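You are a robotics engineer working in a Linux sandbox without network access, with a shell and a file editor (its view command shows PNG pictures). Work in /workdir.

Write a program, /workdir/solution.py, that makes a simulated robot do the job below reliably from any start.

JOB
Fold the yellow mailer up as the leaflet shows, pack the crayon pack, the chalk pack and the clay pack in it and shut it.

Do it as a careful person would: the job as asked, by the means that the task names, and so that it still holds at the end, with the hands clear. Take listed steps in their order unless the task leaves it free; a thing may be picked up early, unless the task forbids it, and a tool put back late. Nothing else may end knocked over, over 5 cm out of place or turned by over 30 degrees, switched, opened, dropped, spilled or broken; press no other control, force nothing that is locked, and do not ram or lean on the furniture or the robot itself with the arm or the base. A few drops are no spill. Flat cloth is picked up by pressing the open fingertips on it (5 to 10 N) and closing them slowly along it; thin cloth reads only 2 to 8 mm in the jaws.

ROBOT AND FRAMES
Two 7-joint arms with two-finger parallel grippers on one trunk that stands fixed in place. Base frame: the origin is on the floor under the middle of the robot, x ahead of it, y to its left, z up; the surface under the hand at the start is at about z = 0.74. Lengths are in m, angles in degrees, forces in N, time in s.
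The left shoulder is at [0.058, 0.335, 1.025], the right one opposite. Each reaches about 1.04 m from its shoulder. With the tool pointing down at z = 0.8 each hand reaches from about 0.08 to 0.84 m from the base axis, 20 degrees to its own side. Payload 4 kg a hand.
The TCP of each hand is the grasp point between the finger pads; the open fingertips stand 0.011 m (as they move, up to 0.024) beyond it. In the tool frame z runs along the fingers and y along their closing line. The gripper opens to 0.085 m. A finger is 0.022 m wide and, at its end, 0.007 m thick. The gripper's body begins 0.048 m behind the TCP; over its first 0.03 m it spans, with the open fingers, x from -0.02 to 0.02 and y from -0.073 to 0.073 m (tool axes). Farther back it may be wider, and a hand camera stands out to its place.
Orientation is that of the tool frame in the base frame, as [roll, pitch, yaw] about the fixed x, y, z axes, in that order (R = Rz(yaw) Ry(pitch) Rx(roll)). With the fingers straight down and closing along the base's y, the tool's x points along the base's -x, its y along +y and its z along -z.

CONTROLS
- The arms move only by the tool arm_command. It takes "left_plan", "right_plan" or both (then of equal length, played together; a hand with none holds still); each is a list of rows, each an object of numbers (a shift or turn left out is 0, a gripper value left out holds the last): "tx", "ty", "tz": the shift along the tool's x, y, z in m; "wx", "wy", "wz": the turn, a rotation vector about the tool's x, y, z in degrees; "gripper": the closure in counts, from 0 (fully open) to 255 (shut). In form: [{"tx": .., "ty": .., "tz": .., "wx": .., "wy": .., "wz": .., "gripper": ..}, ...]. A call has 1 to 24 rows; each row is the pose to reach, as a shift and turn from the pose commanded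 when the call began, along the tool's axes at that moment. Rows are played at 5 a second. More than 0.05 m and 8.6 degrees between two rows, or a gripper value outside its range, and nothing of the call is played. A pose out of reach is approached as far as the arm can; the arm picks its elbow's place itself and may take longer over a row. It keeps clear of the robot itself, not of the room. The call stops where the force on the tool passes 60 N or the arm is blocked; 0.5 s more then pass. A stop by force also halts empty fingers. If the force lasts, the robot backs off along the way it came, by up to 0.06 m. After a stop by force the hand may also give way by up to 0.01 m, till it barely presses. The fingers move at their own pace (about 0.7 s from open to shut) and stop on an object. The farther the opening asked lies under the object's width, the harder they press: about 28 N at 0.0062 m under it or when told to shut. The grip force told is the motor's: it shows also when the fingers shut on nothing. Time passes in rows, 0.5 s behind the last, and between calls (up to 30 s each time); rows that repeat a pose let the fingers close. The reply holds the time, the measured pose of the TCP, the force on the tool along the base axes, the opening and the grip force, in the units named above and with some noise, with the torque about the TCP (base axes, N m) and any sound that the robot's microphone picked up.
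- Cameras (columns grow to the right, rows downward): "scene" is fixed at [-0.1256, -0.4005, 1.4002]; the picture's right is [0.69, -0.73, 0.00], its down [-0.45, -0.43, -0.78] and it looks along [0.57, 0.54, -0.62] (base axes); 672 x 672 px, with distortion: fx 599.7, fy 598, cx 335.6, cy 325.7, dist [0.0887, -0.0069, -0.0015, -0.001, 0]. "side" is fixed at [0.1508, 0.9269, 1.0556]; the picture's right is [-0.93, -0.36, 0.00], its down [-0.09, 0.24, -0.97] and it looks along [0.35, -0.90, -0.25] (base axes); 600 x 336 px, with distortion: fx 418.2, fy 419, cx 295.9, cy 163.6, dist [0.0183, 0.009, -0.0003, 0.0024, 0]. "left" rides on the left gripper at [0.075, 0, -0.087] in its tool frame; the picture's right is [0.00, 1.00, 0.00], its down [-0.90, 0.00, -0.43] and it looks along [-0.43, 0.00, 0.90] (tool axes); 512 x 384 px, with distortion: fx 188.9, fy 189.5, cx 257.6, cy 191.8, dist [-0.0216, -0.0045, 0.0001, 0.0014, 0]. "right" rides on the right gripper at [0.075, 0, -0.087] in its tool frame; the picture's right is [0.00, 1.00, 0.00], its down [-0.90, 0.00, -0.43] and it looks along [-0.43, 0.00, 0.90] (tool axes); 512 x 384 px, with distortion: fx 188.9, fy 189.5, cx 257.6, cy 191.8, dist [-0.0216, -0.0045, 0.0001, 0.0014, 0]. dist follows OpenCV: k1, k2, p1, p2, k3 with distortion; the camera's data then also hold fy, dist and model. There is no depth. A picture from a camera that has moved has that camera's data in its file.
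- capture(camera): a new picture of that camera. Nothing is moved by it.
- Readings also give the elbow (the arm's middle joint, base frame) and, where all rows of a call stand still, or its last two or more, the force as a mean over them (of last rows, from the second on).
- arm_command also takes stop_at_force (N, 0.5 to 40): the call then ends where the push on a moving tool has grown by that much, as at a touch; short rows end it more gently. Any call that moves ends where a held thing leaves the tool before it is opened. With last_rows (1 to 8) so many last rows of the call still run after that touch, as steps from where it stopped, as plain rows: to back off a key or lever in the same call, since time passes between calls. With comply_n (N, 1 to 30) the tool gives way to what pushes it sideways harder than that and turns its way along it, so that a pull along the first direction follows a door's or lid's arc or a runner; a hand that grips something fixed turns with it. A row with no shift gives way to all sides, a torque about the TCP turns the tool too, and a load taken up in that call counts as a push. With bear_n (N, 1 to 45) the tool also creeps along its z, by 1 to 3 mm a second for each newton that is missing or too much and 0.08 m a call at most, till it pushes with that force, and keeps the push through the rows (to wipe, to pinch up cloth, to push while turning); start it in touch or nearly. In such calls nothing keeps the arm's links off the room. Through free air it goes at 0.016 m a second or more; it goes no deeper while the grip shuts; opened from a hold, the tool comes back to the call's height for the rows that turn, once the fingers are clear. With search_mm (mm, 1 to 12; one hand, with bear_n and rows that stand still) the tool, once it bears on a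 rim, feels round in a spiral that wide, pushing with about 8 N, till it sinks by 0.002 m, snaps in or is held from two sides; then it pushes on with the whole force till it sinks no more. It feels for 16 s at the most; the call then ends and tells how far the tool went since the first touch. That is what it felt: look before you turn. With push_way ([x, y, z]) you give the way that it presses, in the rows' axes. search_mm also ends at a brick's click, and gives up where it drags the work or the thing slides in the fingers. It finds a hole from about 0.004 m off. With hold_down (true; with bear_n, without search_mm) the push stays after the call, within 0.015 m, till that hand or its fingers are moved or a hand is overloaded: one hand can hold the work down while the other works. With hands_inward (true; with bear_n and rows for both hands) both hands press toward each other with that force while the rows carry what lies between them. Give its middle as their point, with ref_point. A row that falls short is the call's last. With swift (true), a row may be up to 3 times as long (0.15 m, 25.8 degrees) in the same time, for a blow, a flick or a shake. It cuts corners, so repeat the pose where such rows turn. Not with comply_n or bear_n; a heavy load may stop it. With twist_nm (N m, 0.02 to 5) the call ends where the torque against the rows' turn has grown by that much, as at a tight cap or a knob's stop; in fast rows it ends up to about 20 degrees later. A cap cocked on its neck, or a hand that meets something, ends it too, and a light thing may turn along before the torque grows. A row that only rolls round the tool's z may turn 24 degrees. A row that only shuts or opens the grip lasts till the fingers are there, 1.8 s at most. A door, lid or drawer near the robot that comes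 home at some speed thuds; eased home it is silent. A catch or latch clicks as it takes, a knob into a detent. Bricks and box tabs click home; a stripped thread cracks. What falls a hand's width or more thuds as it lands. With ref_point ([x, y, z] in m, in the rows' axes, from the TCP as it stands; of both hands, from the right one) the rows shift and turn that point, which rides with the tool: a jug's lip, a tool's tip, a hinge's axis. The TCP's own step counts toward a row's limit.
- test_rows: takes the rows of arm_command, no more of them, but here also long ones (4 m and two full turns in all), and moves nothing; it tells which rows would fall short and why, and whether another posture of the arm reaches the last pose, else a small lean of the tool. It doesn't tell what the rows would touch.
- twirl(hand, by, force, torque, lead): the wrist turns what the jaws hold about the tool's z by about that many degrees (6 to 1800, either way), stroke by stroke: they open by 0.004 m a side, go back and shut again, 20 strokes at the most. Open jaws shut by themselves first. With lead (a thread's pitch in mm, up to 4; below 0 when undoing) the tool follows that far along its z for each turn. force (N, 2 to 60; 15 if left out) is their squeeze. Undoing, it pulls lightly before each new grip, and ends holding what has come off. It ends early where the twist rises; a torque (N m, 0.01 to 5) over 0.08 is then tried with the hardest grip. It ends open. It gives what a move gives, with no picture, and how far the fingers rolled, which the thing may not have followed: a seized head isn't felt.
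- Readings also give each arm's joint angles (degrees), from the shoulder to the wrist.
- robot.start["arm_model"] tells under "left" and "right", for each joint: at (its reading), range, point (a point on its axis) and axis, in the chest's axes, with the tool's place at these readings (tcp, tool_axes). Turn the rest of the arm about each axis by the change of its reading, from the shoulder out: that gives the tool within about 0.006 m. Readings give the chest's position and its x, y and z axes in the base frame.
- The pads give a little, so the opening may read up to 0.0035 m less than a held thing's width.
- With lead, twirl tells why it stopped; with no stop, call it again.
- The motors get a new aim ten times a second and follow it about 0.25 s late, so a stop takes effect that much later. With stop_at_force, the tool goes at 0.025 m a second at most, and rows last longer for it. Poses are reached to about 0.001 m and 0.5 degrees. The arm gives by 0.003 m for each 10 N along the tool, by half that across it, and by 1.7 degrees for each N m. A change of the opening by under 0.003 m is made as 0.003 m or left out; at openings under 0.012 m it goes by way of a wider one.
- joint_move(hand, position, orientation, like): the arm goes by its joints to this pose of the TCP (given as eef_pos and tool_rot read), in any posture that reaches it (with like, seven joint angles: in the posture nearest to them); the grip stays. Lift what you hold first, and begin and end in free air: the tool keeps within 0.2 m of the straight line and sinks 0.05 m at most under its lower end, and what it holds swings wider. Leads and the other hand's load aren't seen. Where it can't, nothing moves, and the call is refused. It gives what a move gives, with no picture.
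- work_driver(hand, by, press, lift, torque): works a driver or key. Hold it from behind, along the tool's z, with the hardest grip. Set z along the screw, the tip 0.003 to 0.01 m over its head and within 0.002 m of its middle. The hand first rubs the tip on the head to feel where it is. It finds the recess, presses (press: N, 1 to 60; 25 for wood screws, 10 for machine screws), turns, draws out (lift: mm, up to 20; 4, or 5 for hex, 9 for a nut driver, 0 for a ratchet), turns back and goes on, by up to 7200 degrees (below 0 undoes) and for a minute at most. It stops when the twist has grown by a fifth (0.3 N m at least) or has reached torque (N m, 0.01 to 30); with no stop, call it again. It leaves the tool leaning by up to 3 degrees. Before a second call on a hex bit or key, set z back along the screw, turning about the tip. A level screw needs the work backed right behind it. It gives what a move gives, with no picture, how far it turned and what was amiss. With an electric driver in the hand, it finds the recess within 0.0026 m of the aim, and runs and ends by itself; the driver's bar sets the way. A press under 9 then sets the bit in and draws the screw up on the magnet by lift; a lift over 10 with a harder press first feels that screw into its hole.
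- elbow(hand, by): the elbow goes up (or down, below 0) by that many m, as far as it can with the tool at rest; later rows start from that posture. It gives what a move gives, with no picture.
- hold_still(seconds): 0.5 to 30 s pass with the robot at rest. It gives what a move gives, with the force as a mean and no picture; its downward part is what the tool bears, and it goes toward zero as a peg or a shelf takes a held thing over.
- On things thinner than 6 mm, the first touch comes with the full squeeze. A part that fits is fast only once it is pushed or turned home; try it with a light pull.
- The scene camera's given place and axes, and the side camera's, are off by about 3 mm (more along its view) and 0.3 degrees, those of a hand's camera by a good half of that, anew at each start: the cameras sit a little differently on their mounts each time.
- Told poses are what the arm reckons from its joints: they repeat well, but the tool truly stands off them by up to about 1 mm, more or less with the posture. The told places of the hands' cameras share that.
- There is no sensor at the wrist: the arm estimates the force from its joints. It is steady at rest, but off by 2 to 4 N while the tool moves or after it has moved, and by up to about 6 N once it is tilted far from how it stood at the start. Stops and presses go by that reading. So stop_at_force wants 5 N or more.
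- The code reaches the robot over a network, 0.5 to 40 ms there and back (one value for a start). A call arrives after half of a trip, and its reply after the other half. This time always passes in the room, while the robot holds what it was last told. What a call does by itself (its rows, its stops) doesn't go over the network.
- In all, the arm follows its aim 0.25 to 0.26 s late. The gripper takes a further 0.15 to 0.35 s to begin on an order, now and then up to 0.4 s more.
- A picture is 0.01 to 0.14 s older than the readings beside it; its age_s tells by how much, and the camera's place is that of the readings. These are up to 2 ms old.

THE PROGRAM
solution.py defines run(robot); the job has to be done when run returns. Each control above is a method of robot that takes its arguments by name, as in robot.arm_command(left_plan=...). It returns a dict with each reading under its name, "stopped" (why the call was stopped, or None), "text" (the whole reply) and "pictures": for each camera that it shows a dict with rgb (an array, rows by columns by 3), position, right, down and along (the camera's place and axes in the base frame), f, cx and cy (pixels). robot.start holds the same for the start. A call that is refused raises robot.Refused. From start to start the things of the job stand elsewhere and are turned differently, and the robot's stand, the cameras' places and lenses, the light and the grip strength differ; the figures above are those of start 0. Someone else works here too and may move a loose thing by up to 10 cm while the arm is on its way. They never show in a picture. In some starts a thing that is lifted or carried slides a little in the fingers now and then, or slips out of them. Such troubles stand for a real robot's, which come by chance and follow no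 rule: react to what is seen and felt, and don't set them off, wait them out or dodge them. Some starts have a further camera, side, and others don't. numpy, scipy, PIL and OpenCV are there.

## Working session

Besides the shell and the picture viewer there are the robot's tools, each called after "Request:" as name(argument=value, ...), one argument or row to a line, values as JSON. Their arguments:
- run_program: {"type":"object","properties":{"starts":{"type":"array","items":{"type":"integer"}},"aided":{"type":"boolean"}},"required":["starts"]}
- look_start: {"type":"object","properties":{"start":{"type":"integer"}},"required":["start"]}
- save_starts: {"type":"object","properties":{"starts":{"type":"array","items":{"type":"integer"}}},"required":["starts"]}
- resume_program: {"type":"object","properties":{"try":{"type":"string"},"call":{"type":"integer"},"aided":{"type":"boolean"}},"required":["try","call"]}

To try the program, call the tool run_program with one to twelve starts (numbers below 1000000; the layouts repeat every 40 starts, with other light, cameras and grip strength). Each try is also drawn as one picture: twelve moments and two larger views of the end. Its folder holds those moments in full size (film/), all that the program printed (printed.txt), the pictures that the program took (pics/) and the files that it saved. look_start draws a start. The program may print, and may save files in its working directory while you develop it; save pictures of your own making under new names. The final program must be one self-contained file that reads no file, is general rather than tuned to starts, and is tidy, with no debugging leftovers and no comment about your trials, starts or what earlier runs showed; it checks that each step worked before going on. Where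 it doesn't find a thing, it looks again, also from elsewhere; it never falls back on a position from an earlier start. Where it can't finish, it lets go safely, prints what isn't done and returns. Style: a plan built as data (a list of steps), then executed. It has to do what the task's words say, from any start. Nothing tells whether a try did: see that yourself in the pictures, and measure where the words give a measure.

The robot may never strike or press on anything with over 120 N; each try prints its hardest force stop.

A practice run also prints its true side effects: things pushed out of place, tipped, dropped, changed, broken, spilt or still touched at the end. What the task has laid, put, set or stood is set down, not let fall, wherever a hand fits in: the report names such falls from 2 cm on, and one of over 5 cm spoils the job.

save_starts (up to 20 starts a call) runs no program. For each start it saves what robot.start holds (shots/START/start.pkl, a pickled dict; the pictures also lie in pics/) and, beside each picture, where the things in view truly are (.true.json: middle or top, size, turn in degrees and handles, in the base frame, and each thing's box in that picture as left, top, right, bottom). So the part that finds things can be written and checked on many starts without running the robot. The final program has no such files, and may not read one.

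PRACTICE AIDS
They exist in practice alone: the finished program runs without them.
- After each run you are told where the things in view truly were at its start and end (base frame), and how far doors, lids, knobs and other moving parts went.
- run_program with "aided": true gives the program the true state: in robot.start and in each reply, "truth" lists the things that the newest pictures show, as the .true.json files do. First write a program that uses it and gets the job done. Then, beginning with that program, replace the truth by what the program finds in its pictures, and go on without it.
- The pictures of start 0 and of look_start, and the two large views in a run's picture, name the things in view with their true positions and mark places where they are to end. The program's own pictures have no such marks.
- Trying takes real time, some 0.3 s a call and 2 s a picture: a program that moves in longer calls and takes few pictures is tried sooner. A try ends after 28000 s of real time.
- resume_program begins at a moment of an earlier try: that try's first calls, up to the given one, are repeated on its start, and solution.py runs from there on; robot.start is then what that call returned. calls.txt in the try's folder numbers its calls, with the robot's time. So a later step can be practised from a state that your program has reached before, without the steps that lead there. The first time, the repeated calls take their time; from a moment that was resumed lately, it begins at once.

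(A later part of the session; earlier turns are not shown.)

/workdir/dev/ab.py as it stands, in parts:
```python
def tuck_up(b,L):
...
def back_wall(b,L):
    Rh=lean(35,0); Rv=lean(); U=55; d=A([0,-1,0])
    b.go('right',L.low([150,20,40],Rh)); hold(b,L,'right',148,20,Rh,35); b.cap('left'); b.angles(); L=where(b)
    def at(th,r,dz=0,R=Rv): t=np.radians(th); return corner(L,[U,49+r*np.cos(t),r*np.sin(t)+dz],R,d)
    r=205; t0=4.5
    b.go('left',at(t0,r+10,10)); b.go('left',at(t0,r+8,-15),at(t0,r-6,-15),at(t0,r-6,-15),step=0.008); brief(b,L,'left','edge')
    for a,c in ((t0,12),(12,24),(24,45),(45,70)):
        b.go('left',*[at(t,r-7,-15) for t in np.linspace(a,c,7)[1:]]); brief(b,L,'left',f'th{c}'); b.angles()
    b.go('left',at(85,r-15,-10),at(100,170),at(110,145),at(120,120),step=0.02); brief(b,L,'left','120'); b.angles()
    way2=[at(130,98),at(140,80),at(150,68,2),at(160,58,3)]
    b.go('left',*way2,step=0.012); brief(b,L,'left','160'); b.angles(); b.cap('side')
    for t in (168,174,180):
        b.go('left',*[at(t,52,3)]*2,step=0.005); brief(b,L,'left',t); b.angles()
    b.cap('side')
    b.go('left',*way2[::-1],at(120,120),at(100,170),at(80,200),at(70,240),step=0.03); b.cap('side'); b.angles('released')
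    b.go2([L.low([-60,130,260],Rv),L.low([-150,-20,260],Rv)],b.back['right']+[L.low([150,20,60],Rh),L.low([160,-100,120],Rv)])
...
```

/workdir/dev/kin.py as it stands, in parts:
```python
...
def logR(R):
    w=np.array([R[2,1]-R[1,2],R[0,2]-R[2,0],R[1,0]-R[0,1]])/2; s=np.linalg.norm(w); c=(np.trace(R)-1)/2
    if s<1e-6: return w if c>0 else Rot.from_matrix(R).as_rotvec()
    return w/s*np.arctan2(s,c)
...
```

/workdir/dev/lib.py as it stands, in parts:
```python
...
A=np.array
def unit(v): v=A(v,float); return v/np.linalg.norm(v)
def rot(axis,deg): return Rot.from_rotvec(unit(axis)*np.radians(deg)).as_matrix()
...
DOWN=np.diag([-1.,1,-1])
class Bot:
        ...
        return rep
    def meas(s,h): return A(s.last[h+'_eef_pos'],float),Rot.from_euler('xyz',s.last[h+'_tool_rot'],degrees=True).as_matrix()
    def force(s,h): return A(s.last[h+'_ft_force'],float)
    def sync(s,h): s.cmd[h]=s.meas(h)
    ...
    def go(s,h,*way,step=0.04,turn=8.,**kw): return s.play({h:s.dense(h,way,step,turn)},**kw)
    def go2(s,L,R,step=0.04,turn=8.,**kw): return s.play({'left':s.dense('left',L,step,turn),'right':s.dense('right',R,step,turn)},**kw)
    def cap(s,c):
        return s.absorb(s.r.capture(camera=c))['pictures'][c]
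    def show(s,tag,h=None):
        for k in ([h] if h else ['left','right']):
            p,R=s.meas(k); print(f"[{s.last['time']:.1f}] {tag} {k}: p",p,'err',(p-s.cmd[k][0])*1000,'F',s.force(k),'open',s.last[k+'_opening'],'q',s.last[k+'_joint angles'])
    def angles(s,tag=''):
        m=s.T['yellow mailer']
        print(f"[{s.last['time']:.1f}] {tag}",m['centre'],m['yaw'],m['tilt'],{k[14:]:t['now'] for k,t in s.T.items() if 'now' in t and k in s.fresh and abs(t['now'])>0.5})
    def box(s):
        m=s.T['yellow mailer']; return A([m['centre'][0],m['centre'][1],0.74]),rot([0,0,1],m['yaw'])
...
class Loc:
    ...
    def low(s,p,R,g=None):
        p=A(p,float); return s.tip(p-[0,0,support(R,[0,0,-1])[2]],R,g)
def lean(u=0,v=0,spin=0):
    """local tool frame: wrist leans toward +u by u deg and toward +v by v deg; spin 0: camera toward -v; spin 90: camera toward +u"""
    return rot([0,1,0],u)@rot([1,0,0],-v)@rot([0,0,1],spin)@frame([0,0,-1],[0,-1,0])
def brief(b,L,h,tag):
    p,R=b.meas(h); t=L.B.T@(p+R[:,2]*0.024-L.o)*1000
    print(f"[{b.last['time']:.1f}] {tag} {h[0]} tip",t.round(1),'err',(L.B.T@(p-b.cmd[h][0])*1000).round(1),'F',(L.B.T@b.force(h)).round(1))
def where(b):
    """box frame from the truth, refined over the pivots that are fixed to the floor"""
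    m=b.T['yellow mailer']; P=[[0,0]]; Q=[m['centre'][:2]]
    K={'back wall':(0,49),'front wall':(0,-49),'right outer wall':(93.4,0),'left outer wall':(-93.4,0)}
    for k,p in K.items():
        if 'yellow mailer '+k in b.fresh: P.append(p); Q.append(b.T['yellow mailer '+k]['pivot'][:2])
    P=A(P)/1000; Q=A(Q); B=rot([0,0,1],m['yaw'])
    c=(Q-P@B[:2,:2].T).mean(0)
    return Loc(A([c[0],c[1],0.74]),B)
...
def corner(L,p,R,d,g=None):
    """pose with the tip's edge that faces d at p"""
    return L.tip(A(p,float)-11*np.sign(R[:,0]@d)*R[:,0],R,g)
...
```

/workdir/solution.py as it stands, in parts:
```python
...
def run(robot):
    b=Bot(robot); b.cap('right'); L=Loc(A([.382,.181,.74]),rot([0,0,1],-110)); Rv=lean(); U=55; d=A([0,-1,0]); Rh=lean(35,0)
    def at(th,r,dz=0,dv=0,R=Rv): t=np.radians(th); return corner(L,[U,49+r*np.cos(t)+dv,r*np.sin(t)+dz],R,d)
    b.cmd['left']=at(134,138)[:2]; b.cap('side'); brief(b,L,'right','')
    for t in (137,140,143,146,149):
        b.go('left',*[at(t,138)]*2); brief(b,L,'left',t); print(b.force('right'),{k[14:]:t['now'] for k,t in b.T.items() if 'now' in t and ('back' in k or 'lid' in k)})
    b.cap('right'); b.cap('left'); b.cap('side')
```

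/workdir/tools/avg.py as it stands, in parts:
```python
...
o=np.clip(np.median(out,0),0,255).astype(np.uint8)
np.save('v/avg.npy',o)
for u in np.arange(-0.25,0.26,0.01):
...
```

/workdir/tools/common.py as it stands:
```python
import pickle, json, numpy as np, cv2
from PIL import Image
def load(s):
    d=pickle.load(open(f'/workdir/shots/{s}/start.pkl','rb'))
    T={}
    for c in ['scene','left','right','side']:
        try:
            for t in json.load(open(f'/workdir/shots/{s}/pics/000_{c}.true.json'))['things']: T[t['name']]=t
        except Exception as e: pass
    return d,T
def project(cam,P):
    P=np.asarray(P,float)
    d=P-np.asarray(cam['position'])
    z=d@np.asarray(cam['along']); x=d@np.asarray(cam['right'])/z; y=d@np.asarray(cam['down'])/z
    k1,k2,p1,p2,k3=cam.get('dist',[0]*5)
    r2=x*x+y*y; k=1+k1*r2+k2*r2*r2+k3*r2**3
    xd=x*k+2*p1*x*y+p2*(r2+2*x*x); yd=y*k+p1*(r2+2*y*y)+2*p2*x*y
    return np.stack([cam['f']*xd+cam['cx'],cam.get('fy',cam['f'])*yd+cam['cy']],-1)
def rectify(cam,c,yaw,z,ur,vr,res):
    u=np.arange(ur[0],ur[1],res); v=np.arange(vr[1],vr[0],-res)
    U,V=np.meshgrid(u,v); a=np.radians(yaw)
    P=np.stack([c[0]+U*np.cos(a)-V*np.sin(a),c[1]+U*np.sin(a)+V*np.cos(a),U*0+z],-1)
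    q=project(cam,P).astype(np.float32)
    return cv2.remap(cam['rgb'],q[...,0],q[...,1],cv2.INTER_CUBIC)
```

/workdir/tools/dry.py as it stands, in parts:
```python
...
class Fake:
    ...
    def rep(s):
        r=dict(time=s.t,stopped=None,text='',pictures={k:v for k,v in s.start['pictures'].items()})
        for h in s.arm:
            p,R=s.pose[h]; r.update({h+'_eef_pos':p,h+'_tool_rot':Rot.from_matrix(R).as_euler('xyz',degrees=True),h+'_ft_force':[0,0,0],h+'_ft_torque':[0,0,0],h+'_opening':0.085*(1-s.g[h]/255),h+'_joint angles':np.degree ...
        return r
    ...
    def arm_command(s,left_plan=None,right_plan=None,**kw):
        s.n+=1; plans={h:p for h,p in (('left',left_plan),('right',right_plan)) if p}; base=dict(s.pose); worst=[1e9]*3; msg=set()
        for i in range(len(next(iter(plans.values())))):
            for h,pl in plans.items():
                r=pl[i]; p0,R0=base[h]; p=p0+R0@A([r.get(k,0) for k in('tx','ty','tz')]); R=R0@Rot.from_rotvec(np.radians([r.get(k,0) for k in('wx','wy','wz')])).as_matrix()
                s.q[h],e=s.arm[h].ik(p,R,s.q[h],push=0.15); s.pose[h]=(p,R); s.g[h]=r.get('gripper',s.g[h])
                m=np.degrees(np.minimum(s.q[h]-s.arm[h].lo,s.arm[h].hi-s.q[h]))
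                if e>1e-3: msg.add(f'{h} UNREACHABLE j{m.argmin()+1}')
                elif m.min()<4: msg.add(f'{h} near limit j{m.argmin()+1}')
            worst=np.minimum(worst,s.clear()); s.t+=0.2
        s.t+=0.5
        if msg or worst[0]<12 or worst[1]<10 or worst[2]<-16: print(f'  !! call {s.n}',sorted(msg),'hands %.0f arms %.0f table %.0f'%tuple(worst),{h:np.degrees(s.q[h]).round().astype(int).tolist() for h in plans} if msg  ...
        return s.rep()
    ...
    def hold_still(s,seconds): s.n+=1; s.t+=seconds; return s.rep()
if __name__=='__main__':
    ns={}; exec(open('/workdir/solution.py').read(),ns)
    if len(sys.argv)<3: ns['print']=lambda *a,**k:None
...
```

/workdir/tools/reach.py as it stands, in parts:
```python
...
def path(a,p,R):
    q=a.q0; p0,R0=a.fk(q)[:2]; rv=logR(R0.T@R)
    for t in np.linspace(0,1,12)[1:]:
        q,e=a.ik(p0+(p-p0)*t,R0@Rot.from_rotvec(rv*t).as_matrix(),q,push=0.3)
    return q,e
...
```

View /workdir/v/a.png

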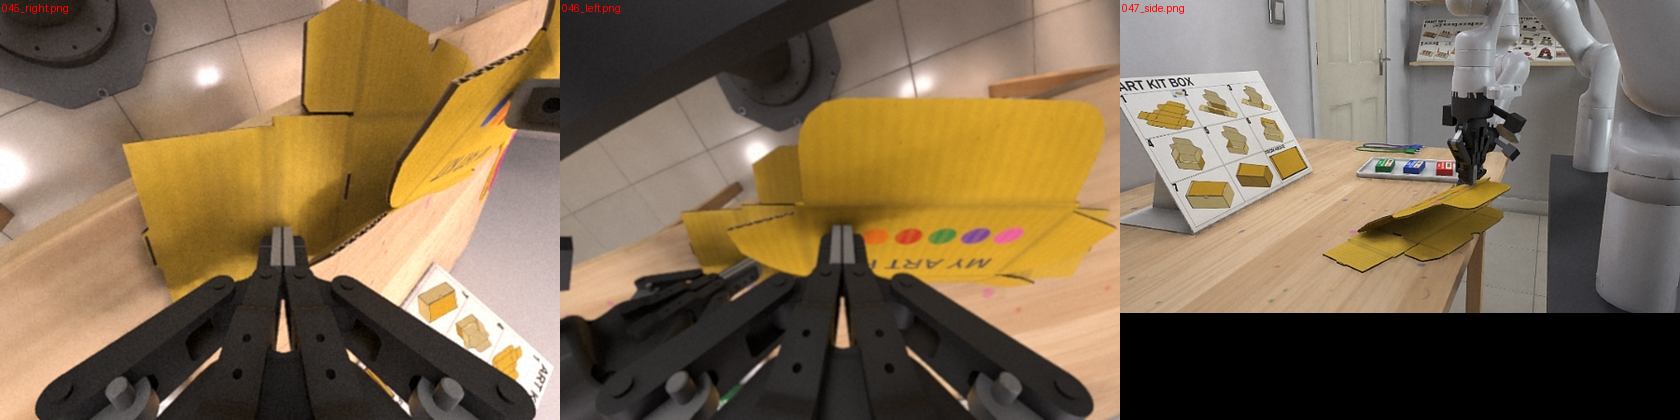

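```bash
cd /workdir
python3 - <<'E'
import numpy as np, cv2
a=np.load('v/avg.npy'); print(a.shape,a.dtype,a.max())
im=np.clip(a if a.max()>2 else a*255,0,255).astype(np.uint8)
if im.ndim==2: im=np.dstack([im]*3)
im=im[:, 620:1250]
im=cv2.resize(im,None,fx=1.4,fy=1.4,interpolation=cv2.INTER_CUBIC)
for u in range(0,240,20):
    x=int(((u+260)/0.4-620)*1.4); cv2.line(im,(x,0),(x,12),(255,0,0),1); cv2.putText(im,str(u),(x+2,24),0,0.4,(255,0,0))
for v in range(-120,280,20):
    y=int((290-v)/0.4*1.4); cv2.line(im,(0,y),(12,y),(255,0,0),1); cv2.putText(im,str(v),(14,y+4),0,0.4,(255,0,0))
cv2.imwrite('v/a.png',im[...,::-1])
g=a[...,:3].astype(float); Y=(g[...,0]+g[...,1])/2-g[...,2]
t=(np.median(Y[600:700,600:700])+np.median(Y[50:100,50:100]))/2
m=(Y>t).astype(np.uint8); c=max(cv2.findContours(m,cv2.RETR_EXTERNAL,cv2.CHAIN_APPROX_NONE)[0],key=len)
p=cv2.approxPolyDP(c,1.2,True)[:,0].astype(float); P=np.c_[p[:,0]*0.4-260,290-p[:,1]*0.4]
print([tuple(x) for x in P[P[:,0]>-15].round(1).tolist()])
E
python3 - <<'E'
import sys; sys.path.insert(0,'/workdir/tools')
from common import *
d,T=load(24)
for k,t in T.items():
    if 'right' in k or 'left' not in k: print({a:b for a,b in t.items() if a not in('box',)})
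E
```

```text
(1075, 1300, 3) uint8 243
[(-14.4, -107.2), (-12.8, -105.2), (-12.4, -102.8), (-7.2, -97.6), (-1.2, -96.0), (4.0, -97.2), (7.6, -100.4), (9.6, -103.6), (9.6, -105.2), (13.6, -107.6), (20.0, -106.8), (31.2, -106.8), (38.0, -107.6), (42.4, -106.8), (47.6, -107.2), (63.2, -106.4), (84.8, -106.8), (88.8, -105.6), (90.4, -104.0), (95.2, -104.4), (108.8, -103.2), (131.2, -90.8), (132.4, -89.2), (133.2, -86.0), (132.4, -82.0), (133.2, -78.4), (133.2, -71.2), (132.4, -67.6), (133.2, -65.6), (133.2, -57.6), (131.2, -54.4), (128.4, -53.2), (100.0, -52.8), (90.4, -53.6), (88.4, -52.8), (87.6, -51.2), (87.6, -49.2), (89.2, -47.6), (92.8, -46.8), (93.2, -47.6), (93.6, -47.2), (97.2, -49.2), (102.8, -49.6), (148.0, -49.6), (150.0, -48.8), (152.8, -44.8), (153.6, -45.2), (153.6, -44.4), (156.0, -44.0), (161.2, -44.8), (169.2, -44.8), (179.6, -43.6), (185.2, -44.0), (188.4, -43.2), (201.6, -42.8), (204.0, -42.0), (213.2, -42.0), (214.8, -37.6), (215.6, -25.6), (214.8, -20.8), (215.6, -15.6), (214.8, -14.0), (216.4, -7.6), (215.6, -7.2), (216.0, -6.4), (215.2, -5.2), (216.0, -1.6), (215.2, 2.4), (216.0, 9.6), (214.8, 13.2), (215.6, 19.6), (214.8, 21.6), (215.2, 39.6), (213.6, 42.8), (201.6, 43.6), (198.8, 44.4), (182.4, 44.4), (169.2, 45.6), (154.8, 44.8), (150.8, 48.8), (147.2, 50.0), (127.2, 50.8), (123.6, 50.0), (104.0, 50.4), (98.4, 50.0), (92.0, 48.0), (89.6, 48.8), (88.4, 50.4), (89.2, 53.2), (91.2, 54.0), (97.2, 53.2), (126.8, 53.2), (130.0, 54.0), (133.2, 57.6), (134.0, 61.2), (134.0, 76.8), (133.2, 78.0), (134.0, 78.8), (134.0, 81.6), (133.2, 82.4), (134.0, 82.8), (134.0, 87.6), (133.6, 86.8), (132.4, 90.8), (120.4, 98.4), (113.6, 101.6), (111.6, 103.6), (102.8, 105.6), (91.6, 105.6), (86.0, 108.0), (85.2, 107.6), (85.2, 108.4), (82.8, 108.4), (81.2, 109.6), (81.2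, 111.2), (82.8, 112.4), (88.0, 113.2), (95.6, 116.0), (106.0, 122.8), (115.6, 131.6), (124.0, 142.0), (131.2, 153.6), (131.2, 175.2), (130.4, 175.6), (130.8, 176.8), (129.2, 178.0), (128.8, 180.0), (83.6, 195.6), (81.2, 197.6), (80.0, 202.4), (78.0, 203.2), (75.6, 205.6), (76.4, 209.6), (75.2, 212.8), (75.2, 230.8), (76.4, 231.2), (76.4, 232.4), (75.2, 234.0), (75.6, 235.6), (74.4, 239.6), (74.8, 241.6), (70.4, 248.8), (62.8, 254.4), (56.0, 256.4), (4.0, 256.0)]
{'name': 'yellow mailer', 'centre': [0.354, 0.209, 0.741], 'size': [0.186, 0.098, 0.003], 'yaw': -93.0, 'tilt': 0, 'foot_top_z': [0.74, 0.743]}
{'name': 'crayon pack', 'centre': [0.304, -0.146, 0.753], 'size': [0.078, 0.042, 0.017], 'yaw': -96.0, 'tilt': 0, 'foot_top_z': [0.745, 0.762]}
{'name': 'yellow mailer inside', 'top': [0.358, 0.209, 0.743], 'size': [0.142, 0.071], 'yaw': -93.0}
{'name': 'chalk pack', 'centre': [0.382, -0.16, 0.753], 'size': [0.078, 0.042, 0.017], 'yaw': -105.0, 'tilt': 0, 'foot_top_z': [0.745, 0.762]}
{'name': 'clay pack', 'centre': [0.461, -0.173, 0.753], 'size': [0.078, 0.042, 0.017], 'yaw': -97.0, 'tilt': 0, 'foot_top_z': [0.745, 0.762]}
{'name': 'yellow mailer lid', 'centre': [0.509, 0.202, 0.741], 'moves': 'turns', 'axis': [-0.05, -1.0, 0.0], 'pivot': [0.462, 0.204, 0.741], 'now': -0.0, 'shut_open': [90.0, 0.0]}
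{'name': 'yellow mailer back wall', 'centre': [0.432, 0.205, 0.741], 'moves': 'turns', 'axis': [-0.05, -1.0, 0.0], 'pivot': [0.403, 0.207, 0.741], 'now': -0.0, 'shut_open': [90.0, 0.0]}
{'name': 'yellow mailer tuck flap', 'centre': [0.582, 0.198, 0.741], 'handles': [[0.6, 0.197, 0.741]], 'moves': 'turns', 'axis': [-0.05, -1.0, 0.0], 'pivot': [0.556, 0.199, 0.741], 'now': -0.0, 'shut_open': [90.0, 0.0]}
{'name': 'yellow mailer right lid wing', 'centre': [0.504, 0.098, 0.741], 'handles': [[0.512, 0.077, 0.741]], 'moves': 'turns', 'axis': [-1.0, 0.05, 0.0], 'pivot': [0.503, 0.12, 0.741], 'now': 0.0, 'shut_open': [90.0, 0.0]}
{'name': 'yellow mailer right back ear', 'centre': [0.425, 0.094, 0.741], 'handles': [[0.421, 0.079, 0.741]], 'moves': 'turns', 'axis': [-1.0, 0.05, 0.0], 'pivot': [0.429, 0.116, 0.741], 'now': 0.0, 'shut_open': [90.0, 0.0]}
{'name': 'mailer leaflet', 'centre': [0.74, 0.187, 0.873], 'size': [0.42, 0.193, 0.265], 'yaw': -97.0, 'tilt': 0, 'foot_top_z': [0.74, 1.005]}
{'name': 'yellow mailer right outer wall', 'centre': [0.348, 0.086, 0.741], 'moves': 'turns', 'axis': [-1.0, 0.05, 0.0], 'pivot': [0.349, 0.116, 0.741], 'now': -0.0, 'shut_open': [90.0, 0.0]}
```

View /workdir/v/a.png

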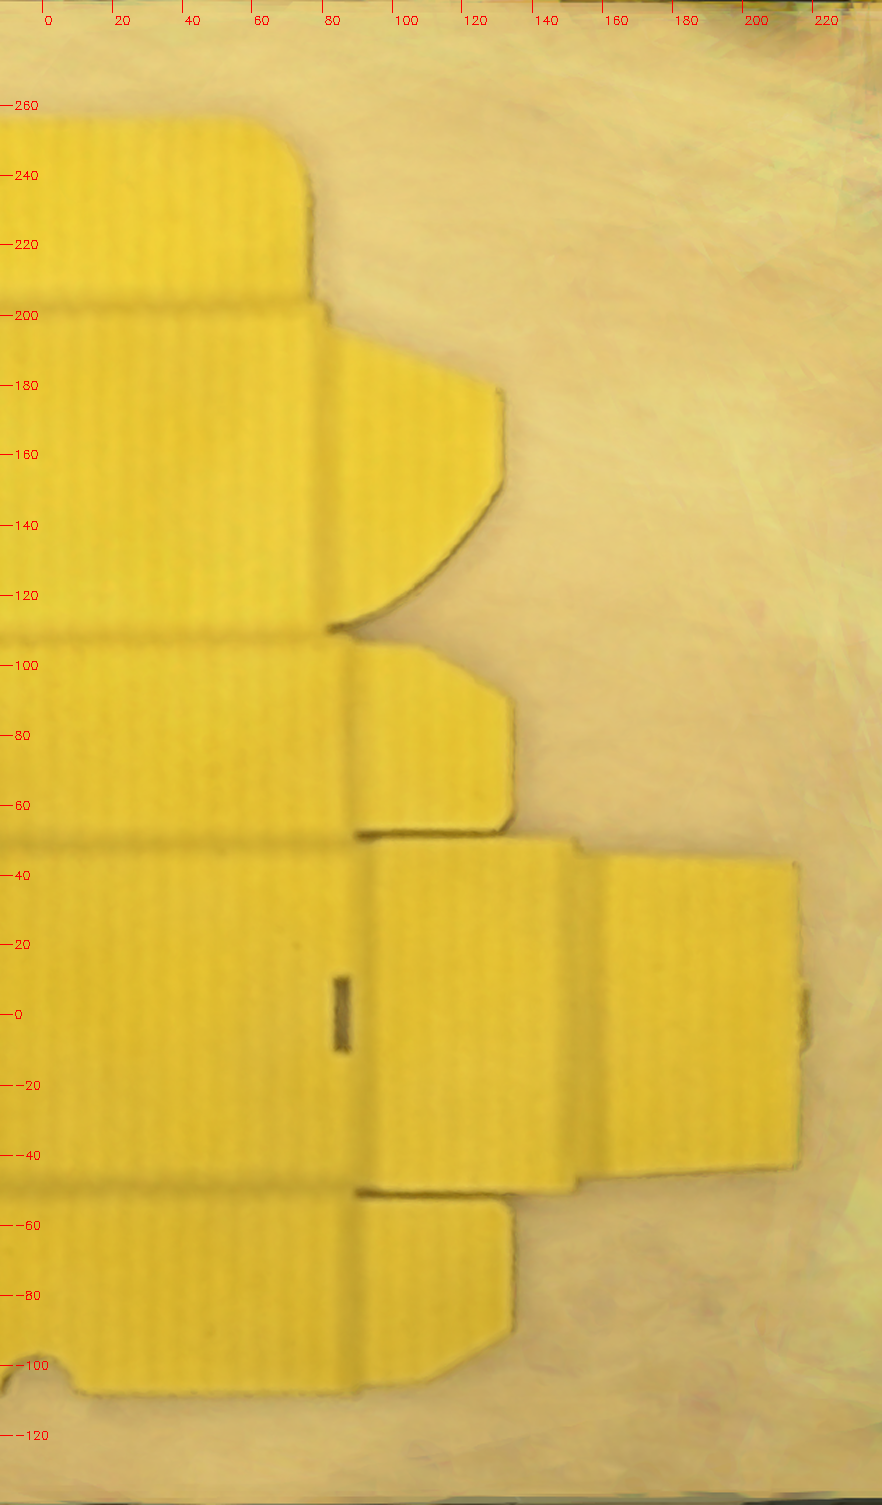

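```bash
cd /workdir; cat > dev/blank.py <<'E'
def panels():
    """name: (parent, a point of the crease, the way the panel points when flat, outline), mm in the flat blank"""
    def both(half): return half+[(-u,v) for u,v in half[::-1]]
    P={'floor':(None,(0,0),(0,1),both([(93.4,-49),(93.4,49)])),
       'front wall':('floor',(0,-49),(0,-1),both([(90,-107.5),(90,-49)])),
       'back wall':('floor',(0,49),(0,1),both([(90,49),(90,108)])),
       'lid':('back wall',(0,108),(0,1),both([(82,108),(82,202.5)])),
       'tuck flap':('lid',(0,202.5),(0,1),both([(77.5,202.5),(77.5,236),(75,246),(68,253.5),(58,256.5)]))}
    ear=[(90,52),(131,52),(135.5,56),(135.5,90),(110,105.5),(90,106)]
    for side,s in (('right',1),('left',-1)):
        for name,parent,u,outline in (
            ('front ear','front wall',90,[(a,-b) for a,b in ear]),('back ear','back wall',90,ear),
            ('lid wing','lid',82,[(82,111),(95,114),(107,122),(117,132),(133,151),(133,179),(82,197)]),
            ('outer wall','floor',93.4,[(93.4,-50.5),(152.5,-50.5),(152.5,50.5),(93.4,50.5)]),
            ('wall top',side+' outer wall',152.5,[(152.5,-46.5),(159.2,-46.5),(159.2,46.5),(152.5,46.5)]),
            ('inner wall',side+' wall top',159.2,[(159.2,-46.5),(216.7,-43.3),(216.7,43.3),(159.2,46.5)])):
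            P[side+' '+name]=(parent,(s*u,0),(s,0),[(s*a,b) for a,b in outline])
    return P
E
cat > tools/sim.py <<'E'
"""own surrogate of the job: python3 tools/sim.py START [file] ; robot.snap(tag) draws into v/s.png"""
import sys,os; sys.path.insert(0,'/workdir/tools')
from common import *
for f in ('lib','kin','shape','blank'): exec(open(f'/workdir/dev/{f}.py').read())
import mujoco as mj
from scipy.spatial import ConvexHull
PAN=panels(); TY={'front wall':.35,'back wall':.37,'lid':.32,'tuck flap':.30,'ear':.11,'wing':.17,'outer wall':.2,'wall top':.19,'inner wall':.19}
WR=0.115
def fmt(a): return ' '.join('%.6g'%x for x in np.ravel(a))
def quat(R): q=Rot.from_matrix(R).as_quat(); return [q[3],*q[:3]]
def links(half):
    reach=-33+np.sqrt(57.5**2-(half-5.7)**2); out=[]
    for s in (1,-1):
        for a,b in ((A([half+25,reach-50]),A([58+half*0.22,-66-half*0.45])),(A([half+7.5,reach-44]),A([13,-77]))):
            d=b-a; out.append((A([0,s*(a[0]+b[0])/2,(a[1]+b[1])/2]),rot([1,0,0],np.degrees(np.arctan2(-s*d[0],d[1])))))
    return reach,out
def build(box,packs,mu):
    ms=[]; 
    def body(n):
        par,p,w,o=PAN[n]; v=A([(x,y,z) for x,y in o for z in (-1.4,1.4)])/1000; ms.append(f'<mesh name="{n}" vertex="{fmt(v)}"/>')
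        s=f'<body name="{n}"'+(f' pos="{box[0]} {box[1]} 0.7414" quat="{fmt(quat(rot([0,0,1],box[2])))}"><freejoint name="box"/>' if par is None else f'><joint name="{n}" pos="{p[0]/1000} {p[1]/1000} 0" axis="{w[1]} {-w[0]} 0" range="-34 178" armature="2e-5" damping="0.002" frictionloss="0.001" solreffriction="0.004 1" solimpfriction="0.99 0.99 0.001" solreflimit="0.004 1"/>')
        s+=f'<geom name="{n}" type="mesh" mesh="{n}" density="170" rgba="0.9 0.75 0.15 1"/>'
        return s+''.join(body(k) for k in PAN if PAN[k][0]==n)+'</body>'
    B=body('floor'); H=''; act=''
    for s in (1,-1): ms.append(f'<mesh name="wedge{s}" vertex="{fmt(A([(x,s*y,z) for x in (-10.5,10.5) for y,z in ((6,-4),(13,-6),(31,-49),(19,-56),(6,-37))])/1000)}"/>')
    for i,h in enumerate(('left','right')):
        bit=2<<i; C=f'contype="{bit}" conaffinity="{7-bit}" rgba="{0.35+0.2*(1-i)} 0.35 {0.35+0.2*i} 1" mass="0.001" friction="{mu} 0.005 0.0001"'
        def g(n,c,hs,t='box',R=np.eye(3)): return f'<geom name="{h[0]}:{n}" type="{t}" pos="{fmt(A(c)/1000)}" size="{fmt(A(hs)/1000)}" quat="{fmt(quat(R))}" {C}/>'
        H+=f'<body name="{h}" gravcomp="1"><inertial pos="0 0 0" mass="2" diaginertia="0.02 0.02 0.02"/>'
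        for k,a in enumerate(np.eye(3)): H+=f'<joint name="{h}t{k}" type="slide" axis="{fmt(a)}"/>'; act+=f'<position joint="{h}t{k}" kp="3200" kv="130"/>'
        for k,a in enumerate(np.eye(3)): H+=f'<joint name="{h}r{k}" axis="{fmt(a)}"/>'; act+=f'<position joint="{h}r{k}" kp="33.7" kv="1.4"/>'
        H+=f'<body name="{h}tcp" pos="0 0 {-WR}" quat="{fmt(quat(DOWN))}" gravcomp="1">'
        H+=g('body',(0,0,-100),(38,24),'cylinder')+g('wrist',(0,0,-190),(42,70),'cylinder')+g('palm',(0,0,-64),(20,30,15))+g('block',(-48,0,-98),(12,16,18))+g('cam',(78,0,-100),(17,14,17))+g('camarm',(50,0,-115),(16,8,8))+g('module',(58,0,-150),(24,46,14))
        for k,(c,R) in enumerate(links(0)[1]): H+=g(f'link{k}',c,(13.5,6,32) if k%2==0 else (19.5,7,31),R=R)
        for s in (1,-1):
            H+=g(f'knuckle{s}',(0,s*45,-80),(12,17,9))
            H+=f'<body name="{h}f{s}" gravcomp="1"><inertial pos="0 0 0" mass="0.1" diaginertia="1e-4 1e-4 1e-4"/><joint name="{h}y{s}" type="slide" axis="0 {s} 0" range="0 0.0426" damping="150" solreflimit="0.004 1"/><joint name="{h}z{s}" type="slide" axis="0 0 1"/>'+g(f'pad{s}',(0,s*3.5,-18.5),(11,3.5,18.5))+f'<geom name="{h[0]}:wedge{s}" type="mesh" mesh="wedge{s}" {C}/></body>'
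            act+=f'<position joint="{h}y{s}" kp="20000" forcerange="-30 30"/><position joint="{h}z{s}" kp="50000" kv="100"/>'
        H+='</body></body>'
    P=''.join(f'<body name="{n}" pos="{c[0]} {c[1]} 0.7535" quat="{fmt(quat(rot([0,0,1],y)))}"><freejoint/><geom name="{n}" type="box" size="0.039 0.021 0.0085" mass="0.04" rgba="{col} 1"/></body><geom type="box" pos="{c[0]} {c[1]} 0.7425" size="0.05 0.05 0.0025" rgba=".9 .9 .9 1"/>' for (n,c,y),col in zip(packs,('0.8 0.1 0.1','0.1 0.2 0.8','0.1 0.6 0.2')))
    eq=''.join(f'<joint joint1="{h}y1" joint2="{h}y-1" solref="0.004 1"/>' for h in ('left','right'))
    eq+=''.join(f'<connect name="{h}lock" body1="{h} inner wall" body2="floor" anchor="{s*0.2167} 0 0" active="false" solref="0.004 1"/>' for h,s in (('left',-1),('right',1)))
    ex=''.join(f'<exclude body1="{h} outer wall" body2="{h} inner wall"/><exclude body1="floor" body2="{h} inner wall"/>' for h in ('left','right'))+'<exclude body1="front wall" body2="right outer wall"/><exclude body1="front wall" body2="left outer wall"/>'
    return f'<mujoco><option timestep="0.001" integrator="implicitfast" cone="elliptic" impratio="30"><flag midphase="disable"/></option><default><geom friction="0.4 0.005 0.0001" solref="0.003 1" solimp="0.99 0.999 0.0005"/></default><asset>{"".join(ms)}</asset><worldbody><geom name="table" type="plane" pos="0 0 0.74" size="2 2 1"/>{B}{H}{P}</worldbody><equality>{eq}</equality><contact>{ex}</contact><actuator>{act}</actuator></mujoco>'
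class Sim:
    class Refused(Exception): pass
    def __init__(s,n,box=None,fold={},keep=0.6,mu=0.55,stiff=1.,err=(0,0,0),talk=True):
        s.start,T=load(n); s.arm={h:Arm(s.start,h) for h in ('left','right')}; s.q={h:a.q0 for h,a in s.arm.items()}; s.keep=keep; s.err=err; s.talk=talk
        m=T['yellow mailer']; packs=[(k,T[k]['centre'],T[k]['yaw']) for k in ('crayon pack','chalk pack','clay pack')]
        s.m=m=mj.MjModel.from_xml_string(build(box or (*m['centre'][:2],m['yaw']),packs,mu)); s.d=d=mj.MjData(m)
        s.names=[k for k in PAN if k!='floor']; s.j=A([m.joint(k).id for k in s.names]); s.qa=m.jnt_qposadr[s.j]; s.da=m.jnt_dofadr[s.j]
        s.ty=stiff*A([next(v for k,v in TY.items() if n.endswith(k)) for n in s.names]); m.dof_frictionloss[s.da]=0.03*s.ty
        s.set=A([next((v for k,v in fold.items() if n.endswith(k)),0.) for n in s.names],float); d.qpos[s.qa]=np.radians(s.set)
        s.pose={h:a.fk(a.q0)[:2] for h,a in s.arm.items()}; s.half={h:42.6 for h in s.arm}; s.aim=dict(s.half); s.eul={h:np.zeros(3) for h in s.arm}
        s.hq={h:m.joint(h+'t0').qposadr[0] for h in s.arm}; s.lk={h:[m.geom(f'{h[0]}:link{k}').id for k in range(4)] for h in s.arm}
        for i,h in enumerate(s.arm):
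            d.ctrl[10*i:10*i+6]=d.qpos[s.hq[h]:s.hq[h]+6]=s.joints(h,*s.pose[h]); d.qpos[s.hq[h]+6:s.hq[h]+10]=[.0426,.011,.0426,.011]
        s.shown={h:-1 for h in s.arm}; s.n=0; s.pics=[]; s.touch={}; s.lock={}; s.hard=0; s.notes=[]
        for k in range(20): s.tick()
        s.start={**s.start,**s.rep()}
    def joints(s,h,p,R):
        e=Rot.from_matrix(R@DOWN.T).as_euler('XYZ'); e[2]+=2*np.pi*np.round((s.eul[h][2]-e[2])/2/np.pi); s.eul[h]=e
        return np.r_[p-R[:,2]*WR,e]
    def tick(s):
        m,d=s.m,s.d; th=np.degrees(d.qpos[s.qa]); c=1/s.keep-1
        for sg in (1,-1):
            x=sg*(th-s.set)-(13+c*np.abs(s.set)); over=x>0
            if over.any(): s.set[over]+=sg*x[over]*s.keep
        m.jnt_stiffness[s.j]=s.ty/np.radians(13+c*np.abs(s.set)); m.qpos_spring[s.qa]=np.radians(s.set)
        for i,h in enumerate(s.arm):
            s.half[h]+=np.clip(s.aim[h]-s.half[h],-0.6,0.6); real=float(np.clip(d.qpos[s.hq[h]+6]*1000,0,42.6))
            if abs(real-s.shown[h])>0.05:
                reach,L=links(real); s.shown[h]=real; d.ctrl[10*i+7]=d.ctrl[10*i+9]=reach/1000
                for g,(p,R) in zip(s.lk[h],L): m.geom_pos[g]=p/1000; m.geom_quat[g]=quat(R)
            d.ctrl[10*i+6]=d.ctrl[10*i+8]=s.half[h]/1000
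            if h not in s.lock:
                sg=1 if h=='right' else -1; b=d.body(h+' inner wall'); f=d.body('floor')
                p=f.xmat.reshape(3,3).T@(b.xpos+b.xmat.reshape(3,3)@[sg*.2167,0,0]-f.xpos)
                if abs(p[0]*sg-0.0867)<0.002 and p[2]<0.004:
                    e=m.equality(h+'lock'); e.data[3:6]=[sg*.0867,0,.0016]; d.eq_active[e.id]=1; s.lock[h]=1; s.say('CLICK',h)
        mj.mj_step(m,d,10)
    def say(s,*a):
        s.notes.append(a)
        if s.talk: print('   ##',*a)
    def force(s,h):
        i=0 if h=='left' else 10; return -s.d.actuator_force[i:i+3].copy()
    def contacts(s):
        f=np.zeros(6)
        for k,c in enumerate(s.d.contact):
            a,b=sorted((s.m.geom(c.geom[0]).name,s.m.geom(c.geom[1]).name),key=lambda n:n[1:2]!=':')
            if a[1:2]==':':
                mj.mj_contactForce(s.m,s.d,k,f); key=a.rstrip('-10123')+'>'+b
                if f[0]>0.15: s.touch[key]=max(s.touch.get(key,0),f[0])
    def truth(s):
        d=s.d; out=[]; f=d.body('floor'); R=f.xmat.reshape(3,3)
        def thing(n,b,e=(0,0,0)): R=b.xmat.reshape(3,3); return dict(name=n,centre=(b.xpos+[e[0]/1000,e[1]/1000,0]).round(4).tolist(),yaw=round(float(np.degrees(np.arctan2(R[1,0],R[0,0])))+e[2],1),tilt=round(float(np.degrees(np.arccos(min(1,R[2,2])))),1))
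        out.append(thing('yellow mailer',f,s.err)); Re=rot([0,0,1],s.err[2])@R
        for n,a in zip(s.names,s.qa): out.append(dict(name='yellow mailer '+n,now=round(float(np.degrees(d.qpos[a])),1),pivot=(A(out[0]['centre'])+Re@A([*PAN[n][1],0])/1000).tolist()))
        return out+[thing(n,d.body(n)) for n in ('crayon pack','chalk pack','clay pack')]
    def rep(s,stopped=None):
        r=dict(time=s.d.time,stopped=stopped,text='',pictures=s.start['pictures'],truth=s.truth())
        for h in s.arm:
            b=s.d.body(h+'tcp'); r.update({h+'_eef_pos':b.xpos.copy(),h+'_tool_rot':Rot.from_matrix(b.xmat.reshape(3,3)).as_euler('xyz',degrees=True),h+'_ft_force':s.force(h),h+'_ft_torque':[0,0,0],h+'_opening':2*s.d.qpos[s.hq[h]+6],h+'_joint angles':np.degrees(s.q[h]).round(1)})
        return r
    def arm_command(s,left_plan=None,right_plan=None,stop_at_force=None,**kw):
        s.n+=1; plans={h:p for h,p in (('left',left_plan),('right',right_plan)) if p}; base=dict(s.pose); msg=set(); s.touch={}; stopped=None; f0={h:s.force(h) for h in plans}; arms=1e9
        for i in range(len(next(iter(plans.values())))):
            J={}; n=20
            for h,pl in plans.items():
                r=pl[i]; p0,R0=base[h]; p=p0+R0@A([r.get(k,0) for k in('tx','ty','tz')]); R=R0@Rot.from_rotvec(np.radians([r.get(k,0) for k in('wx','wy','wz')])).as_matrix()
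                step=np.linalg.norm(p-s.pose[h][0]); w=logR(s.pose[h][1].T@R)
                if step>0.0501 or np.degrees(np.linalg.norm(w))>(24 if np.hypot(w[0],w[1])<1e-3 else 8.61): raise s.Refused('row too long')
                if stop_at_force: n=max(n,int(step/0.025*100))
                s.q[h],e=s.arm[h].ik(p,R,s.q[h],push=0.15); s.pose[h]=(p,R)
                if 'gripper' in r: s.aim[h]=42.6*(1-r['gripper']/255)-(2 if r['gripper']>=255 else 0)
                mg=np.degrees(np.minimum(s.q[h]-s.arm[h].lo,s.arm[h].hi-s.q[h]))
                if e>1e-3: msg.add(f'{h} UNREACHABLE j{mg.argmin()+1}')
                elif mg.min()<4: msg.add(f'{h} near limit j{mg.argmin()+1}')
                k=0 if h=='left' else 10; J[h]=(k,s.d.ctrl[k:k+6].copy(),s.joints(h,p,R))
            segs=[np.vstack([np.linspace(P[a],P[b],8) for a,b in ((1,3),(3,5),(5,6))]) for P in (s.arm[h].fk(s.q[h])[2] for h in s.arm)]
            arms=min(arms,np.linalg.norm(segs[0][:,None]-segs[1],axis=2).min()*1000-95)
            for t in range(1,n+1):
                for k,a,b in J.values(): s.d.ctrl[k:k+6]=a+(b-a)*t/n
                s.tick()
                if t%5==0:
                    s.contacts()
                    for h in plans:
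                        F=s.force(h); s.hard=max(s.hard,np.linalg.norm(F))
                        if np.linalg.norm(F)>60 or (stop_at_force and np.linalg.norm(F-f0[h])>stop_at_force): stopped=h+' force'
                if stopped: break
            if stopped:
                for h,(k,a,b) in J.items():
                    s.d.ctrl[k:k+6]=s.d.qpos[s.hq[h]:s.hq[h]+6]; B=s.d.body(h+'tcp'); s.pose[h]=(B.xpos.copy(),B.xmat.reshape(3,3).copy())
                break
        for t in range(30): s.tick()
        s.contacts()
        if arms<10: msg.add('arms %.0f'%arms)
        odd={k:round(v,1) for k,v in s.touch.items() if not(':pad>' in k and k[6:8] not in('l:','r:'))}
        if msg or odd: s.say('call',s.n,sorted(msg),odd)
        return s.rep(stopped)
    def capture(s,camera): s.n+=1; return s.rep()
    def hold_still(s,seconds):
        for t in range(int(seconds*100)): s.tick()
        return s.rep()
    def snap(s,tag='',views=((-60,30),),size=330,span=400):
        m,d=s.m,s.d; f=d.body('floor'); yaw=np.degrees(np.arctan2(f.xmat[3],f.xmat[0])); F=[]
        for g in range(1,m.ngeom):
            z=m.geom_size[g]
            if m.geom_type[g]==mj.mjtGeom.mjGEOM_MESH: i=m.geom_dataid[g]; V=m.mesh_vert[m.mesh_vertadr[i]:m.mesh_vertadr[i]+m.mesh_vertnum[i]].astype(float)
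            elif m.geom_type[g]==mj.mjtGeom.mjGEOM_BOX: V=A([(a,b,c) for a in(-1,1) for b in(-1,1) for c in(-1,1)])*z
            else: V=A([(z[0]*np.cos(t),z[0]*np.sin(t),c*z[1]) for t in np.arange(12)*np.pi/6 for c in(-1,1)])
            V=V@d.geom_xmat[g].reshape(3,3).T+d.geom_xpos[g]; Hh=ConvexHull(V); F+=[(V[t],e[:3],m.geom_rgba[g,:3],g) for t,e in zip(Hh.simplices,Hh.equations)]
        for az,el in views:
            a,e=np.radians([az+yaw,el]); w=A([np.cos(a)*np.cos(e),np.sin(a)*np.cos(e),np.sin(e)]); r=A([-np.sin(a),np.cos(a),0]); M=A([r,-np.cross(w,r),w])*size/span*1000
            im=np.full((size,size,3),235,np.uint8); Z=np.full((size,size),-1e9); I=np.zeros((size,size),int); c=f.xpos+[0,0,0.06]
            for V,n,col,g in F:
                if n@w<0.02: continue
                P=(V-c)@M.T+[size/2,size/2,0]; lo=np.clip(np.floor(P[:,:2].min(0)).astype(int),0,size); hi=np.clip(np.ceil(P[:,:2].max(0)).astype(int)+1,0,size)
                if (hi<=lo).any(): continue
                k=np.zeros((hi-lo)[::-1],np.uint8); cv2.fillConvexPoly(k,((P[:,:2]-lo)*16).astype(np.int32),1,shift=4); nn=M@n; Y,X=np.mgrid[lo[1]:hi[1],lo[0]:hi[0]]
                z=np.clip(P[0,2]-(nn[0]*(X-P[0,0])+nn[1]*(Y-P[0,1]))/nn[2],P[:,2].min(),P[:,2].max()); sl=np.s_[lo[1]:hi[1],lo[0]:hi[0]]; k=(k>0)&(z>Z[sl])
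                Z[sl][k]=z[k]; I[sl][k]=g; im[sl][k]=np.clip(col*255*(0.7+0.3*n@unit(w+[0,0,1]+0.6*r)),0,255)
            E=(I!=np.roll(I,1,0))|(I!=np.roll(I,1,1)); im[E]=im[E]//2; cv2.putText(im,str(tag),(3,13),0,0.45,(200,0,0)); s.pics.append(im)
    def save(s,cols=5):
        if s.pics:
            P=s.pics+[s.pics[0]*0]*(-len(s.pics)%cols); Image.fromarray(np.vstack([np.hstack(P[i:i+cols]) for i in range(0,len(P),cols)])).save('/workdir/v/s.png')
if __name__=='__main__':
    ns={}; exec(open(sys.argv[2] if len(sys.argv)>2 else '/workdir/solution.py').read(),ns); t=time.time()
    f=Sim(int(sys.argv[1]),**ns.get('SIM',{}))
    try: ns['run'](f)
    finally: f.save(); print('sim',f.n,'calls',round(f.d.time),'s; real',round(time.time()-t),'hardest',round(f.hard))
E
cat >> dev/lib.py <<'E'
def snap(b,tag='',**k):
    if hasattr(type(b.r),'snap'): b.r.snap(tag,**k)
E
python3 - <<'E'
s=open('dev/ab.py').read()
a=s.index("    r=205; t0=4.5")
s=s[:a]+'''    def at(th,r,dz=0,dv=0,R=Rv): t=np.radians(th); return corner(L,[U,49+r*np.cos(t)+dv,r*np.sin(t)+dz],R,d)
    b.go('left',at(4.5,216,10)); b.go('left',at(4.5,214,-15),at(4.5,202,-15),*[at(t,201,-15) for t in (8,12,16,20)],step=0.008); brief(b,L,'left','20'); b.angles()
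    b.go('left',*[at(t,201,-15) for t in np.arange(24,57,4)]); brief(b,L,'left','56'); b.angles(); snap(b)
    b.go('left',*[at(t,201,-15) for t in np.arange(50,25,-6)],at(22,215,-15),at(22,228,-15)); b.angles('released')
    b.go('left',at(21,215,-68,8.5),at(21,201,-68,8.5),step=0.015);
    b.go('left',*[at(t,201,-68+(t-21)*0.08,8.5) for t in np.linspace(21,85,15)[1:]]); brief(b,L,'left',85); b.angles(); snap(b)
    b.go('left',*[at(t,138) for t in range(85,128,7)]); b.angles()
    Rb=lean(0,18); b.go('left',at(126,110),at(126,80,R=Rb),at(126,52,R=Rb),step=0.015); brief(b,L,'left','in'); b.angles(); snap(b)
    for t in (135,142,147,152):
        b.go('left',*[at(t,52,R=Rb)]*2,step=0.005); brief(b,L,'left',t); b.angles()
    snap(b)
    b.go('left',*[at(t,52,R=Rb) for t in range(145,119,-8)],at(110,70,R=Rb),*[at(t,105,R=Rb) for t in range(100,59,-8)],step=0.02); b.angles('released'); snap(b)
    b.go2([L.low([-60,130,260],Rv),L.low([-150,-20,260],Rv)],b.back['right']+[L.low([150,20,40],Rh)])
def run(robot):
    b=Bot(robot); b.cap('scene'); tuck_up(b,where(b)); snap(b); back_wall(b,where(b)); b.cap('scene'); b.angles('end')
'''
open('dev/ab.py','w').write(s)
E
cat dev/lib.py dev/ab.py > solution.py; python3 tools/sim.py 16
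```

```text
[5.0] hold r tip [ 10.5 180.6   7.1] err [-8.6 -5.2 20.4] F [ 0.7 -7.7 40.8]
[8.2] edge l tip [-12.  267.7   0.7] err [-0.  11.7  6.4] F [-0.  15.  20.2]
[8.2]  [0.3821, 0.1819, 0.7414] -110.0 0.0 {}
[9.3] th12 l tip [-12.1 267.3   5.5] err [-0.1 12.5 -0.1] F [-0.1 15.8 -1.1]
[9.3]  [0.3819, 0.1818, 0.7414] -109.9 0.0 {'tuck flap': 4.9}
[10.4] th24 l tip [-12.4 265.5  14.4] err [-0.3 14.9 -0.1] F [-0.4 18.9 -1.4]
[10.4]  [0.3812, 0.181, 0.7414] -109.7 0.0 {'tuck flap': 14.3}
[12.1] th45 l tip [-12.9 257.6  31.1] err [-0.8 18.1  3. ] F [-1.1 22.9  7.8]
[12.1]  [0.3795, 0.1793, 0.7414] -109.0 0.0 {'tuck flap': 33.2}
[13.0] released [0.3796, 0.1793, 0.7414] -109.0 0.0 {'tuck flap': 13.3}
[18.1] hold r tip [148.3  20.1   6.5] err [-7.   0.8 16.1] F [ 0.6  0.2 34.1]
[18.1]  [0.3796, 0.1792, 0.7414] -109.0 0.0 {'tuck flap': 13.4}
[21.9] 20 l tip [ 54.1 252.9  53.9] err [-0.8  3.6  0.2] F [-1.1  4.8  0.5]
[21.9]  [0.3787, 0.1793, 0.7416] -108.7 0.1 {'back wall': 6.9, 'lid': 8.1, 'tuck flap': 22.8}
[24.0] 56 l tip [ 54.6 174.8 151.8] err [-0.3  2.1  0.2] F [-0.5  2.9  0.7]
[24.0]  [0.3785, 0.1794, 0.7416] -108.7 0.1 {'back wall': 32.0, 'lid': 23.0, 'tuck flap': 24.4}
[25.7] released [0.3784, 0.1794, 0.7414] -108.6 0.0 {'back wall': 10.1, 'lid': 5.6, 'tuck flap': 13.8}
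   ## call 22 [] {'l:link>tuck flap': np.float64(7.2)}
   ## call 23 [] {'l:link>tuck flap': np.float64(13.3)}
[30.3] 85 l tip [ 55.5  87.9 137.9] err [0.5 1.7 0.6] F [0.6 2.6 1.8]
[30.3]  [0.3751, 0.1796, 0.7414] -107.5 0.0 {'back wall': 62.0, 'lid': 27.2, 'tuck flap': 17.2}
   ## call 24 [] {'l:link>tuck flap': np.float64(1.8)}
[32.0]  [0.3751, 0.1796, 0.7414] -107.5 0.0 {'back wall': 113.2, 'lid': 23.1, 'tuck flap': 13.7}
[33.7] in l tip [55.  30.9 40.5] err [-0.   1.8  1.9] F [-0.2  4.1  6.7]
[33.7]  [0.375, 0.1796, 0.7414] -107.5 0.0 {'back wall': 122.9, 'lid': 9.7, 'tuck flap': 13.7}
[34.6] 135 l tip [55.2 24.7 36. ] err [0.1 1.9 2.7] F [-0.   4.7  9. ]
[34.6]  [0.375, 0.1797, 0.7414] -107.5 0.0 {'back wall': 131.7, 'lid': 9.7, 'tuck flap': 13.6, 'right back ear': -1.0, 'left back ear': -1.0}
[35.5] 142 l tip [55.2 22.4 33.9] err [0.2 3.7 5.3] F [-0.1  9.3 17.9]
[35.5]  [0.375, 0.1797, 0.7414] -107.5 0.0 {'back wall': 135.2, 'lid': 9.6, 'tuck flap': 13.6, 'right back ear': -3.9, 'left back ear': -3.9}
[36.2] 147 l tip [55.2 21.6 33.1] err [0.2 5.5 8.2] F [-0.2 13.9 27.5]
[36.2]  [0.3749, 0.1797, 0.7414] -107.4 0.0 {'back wall': 136.4, 'lid': 9.6, 'tuck flap': 13.6, 'right back ear': -5.3, 'left back ear': -5.3}
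[36.9] 152 l tip [55.3 21.1 32.4] err [ 0.2  7.3 11.5] F [-0.4 18.7 38.3]
[36.9]  [0.3748, 0.1797, 0.7414] -107.4 0.0 {'back wall': 137.1, 'lid': 9.6, 'tuck flap': 13.5, 'right back ear': -6.4, 'left back ear': -6.4}
[39.8] released [0.3741, 0.1799, 0.7414] -107.2 0.0 {'back wall': 74.8, 'lid': 9.3, 'tuck flap': 13.5}
[42.3] end [0.3741, 0.1799, 0.7414] -107.2 0.0 {'back wall': 74.4, 'lid': 9.1, 'tuck flap': 13.5}
sim 32 calls 42 s; real 9 hardest 43
```

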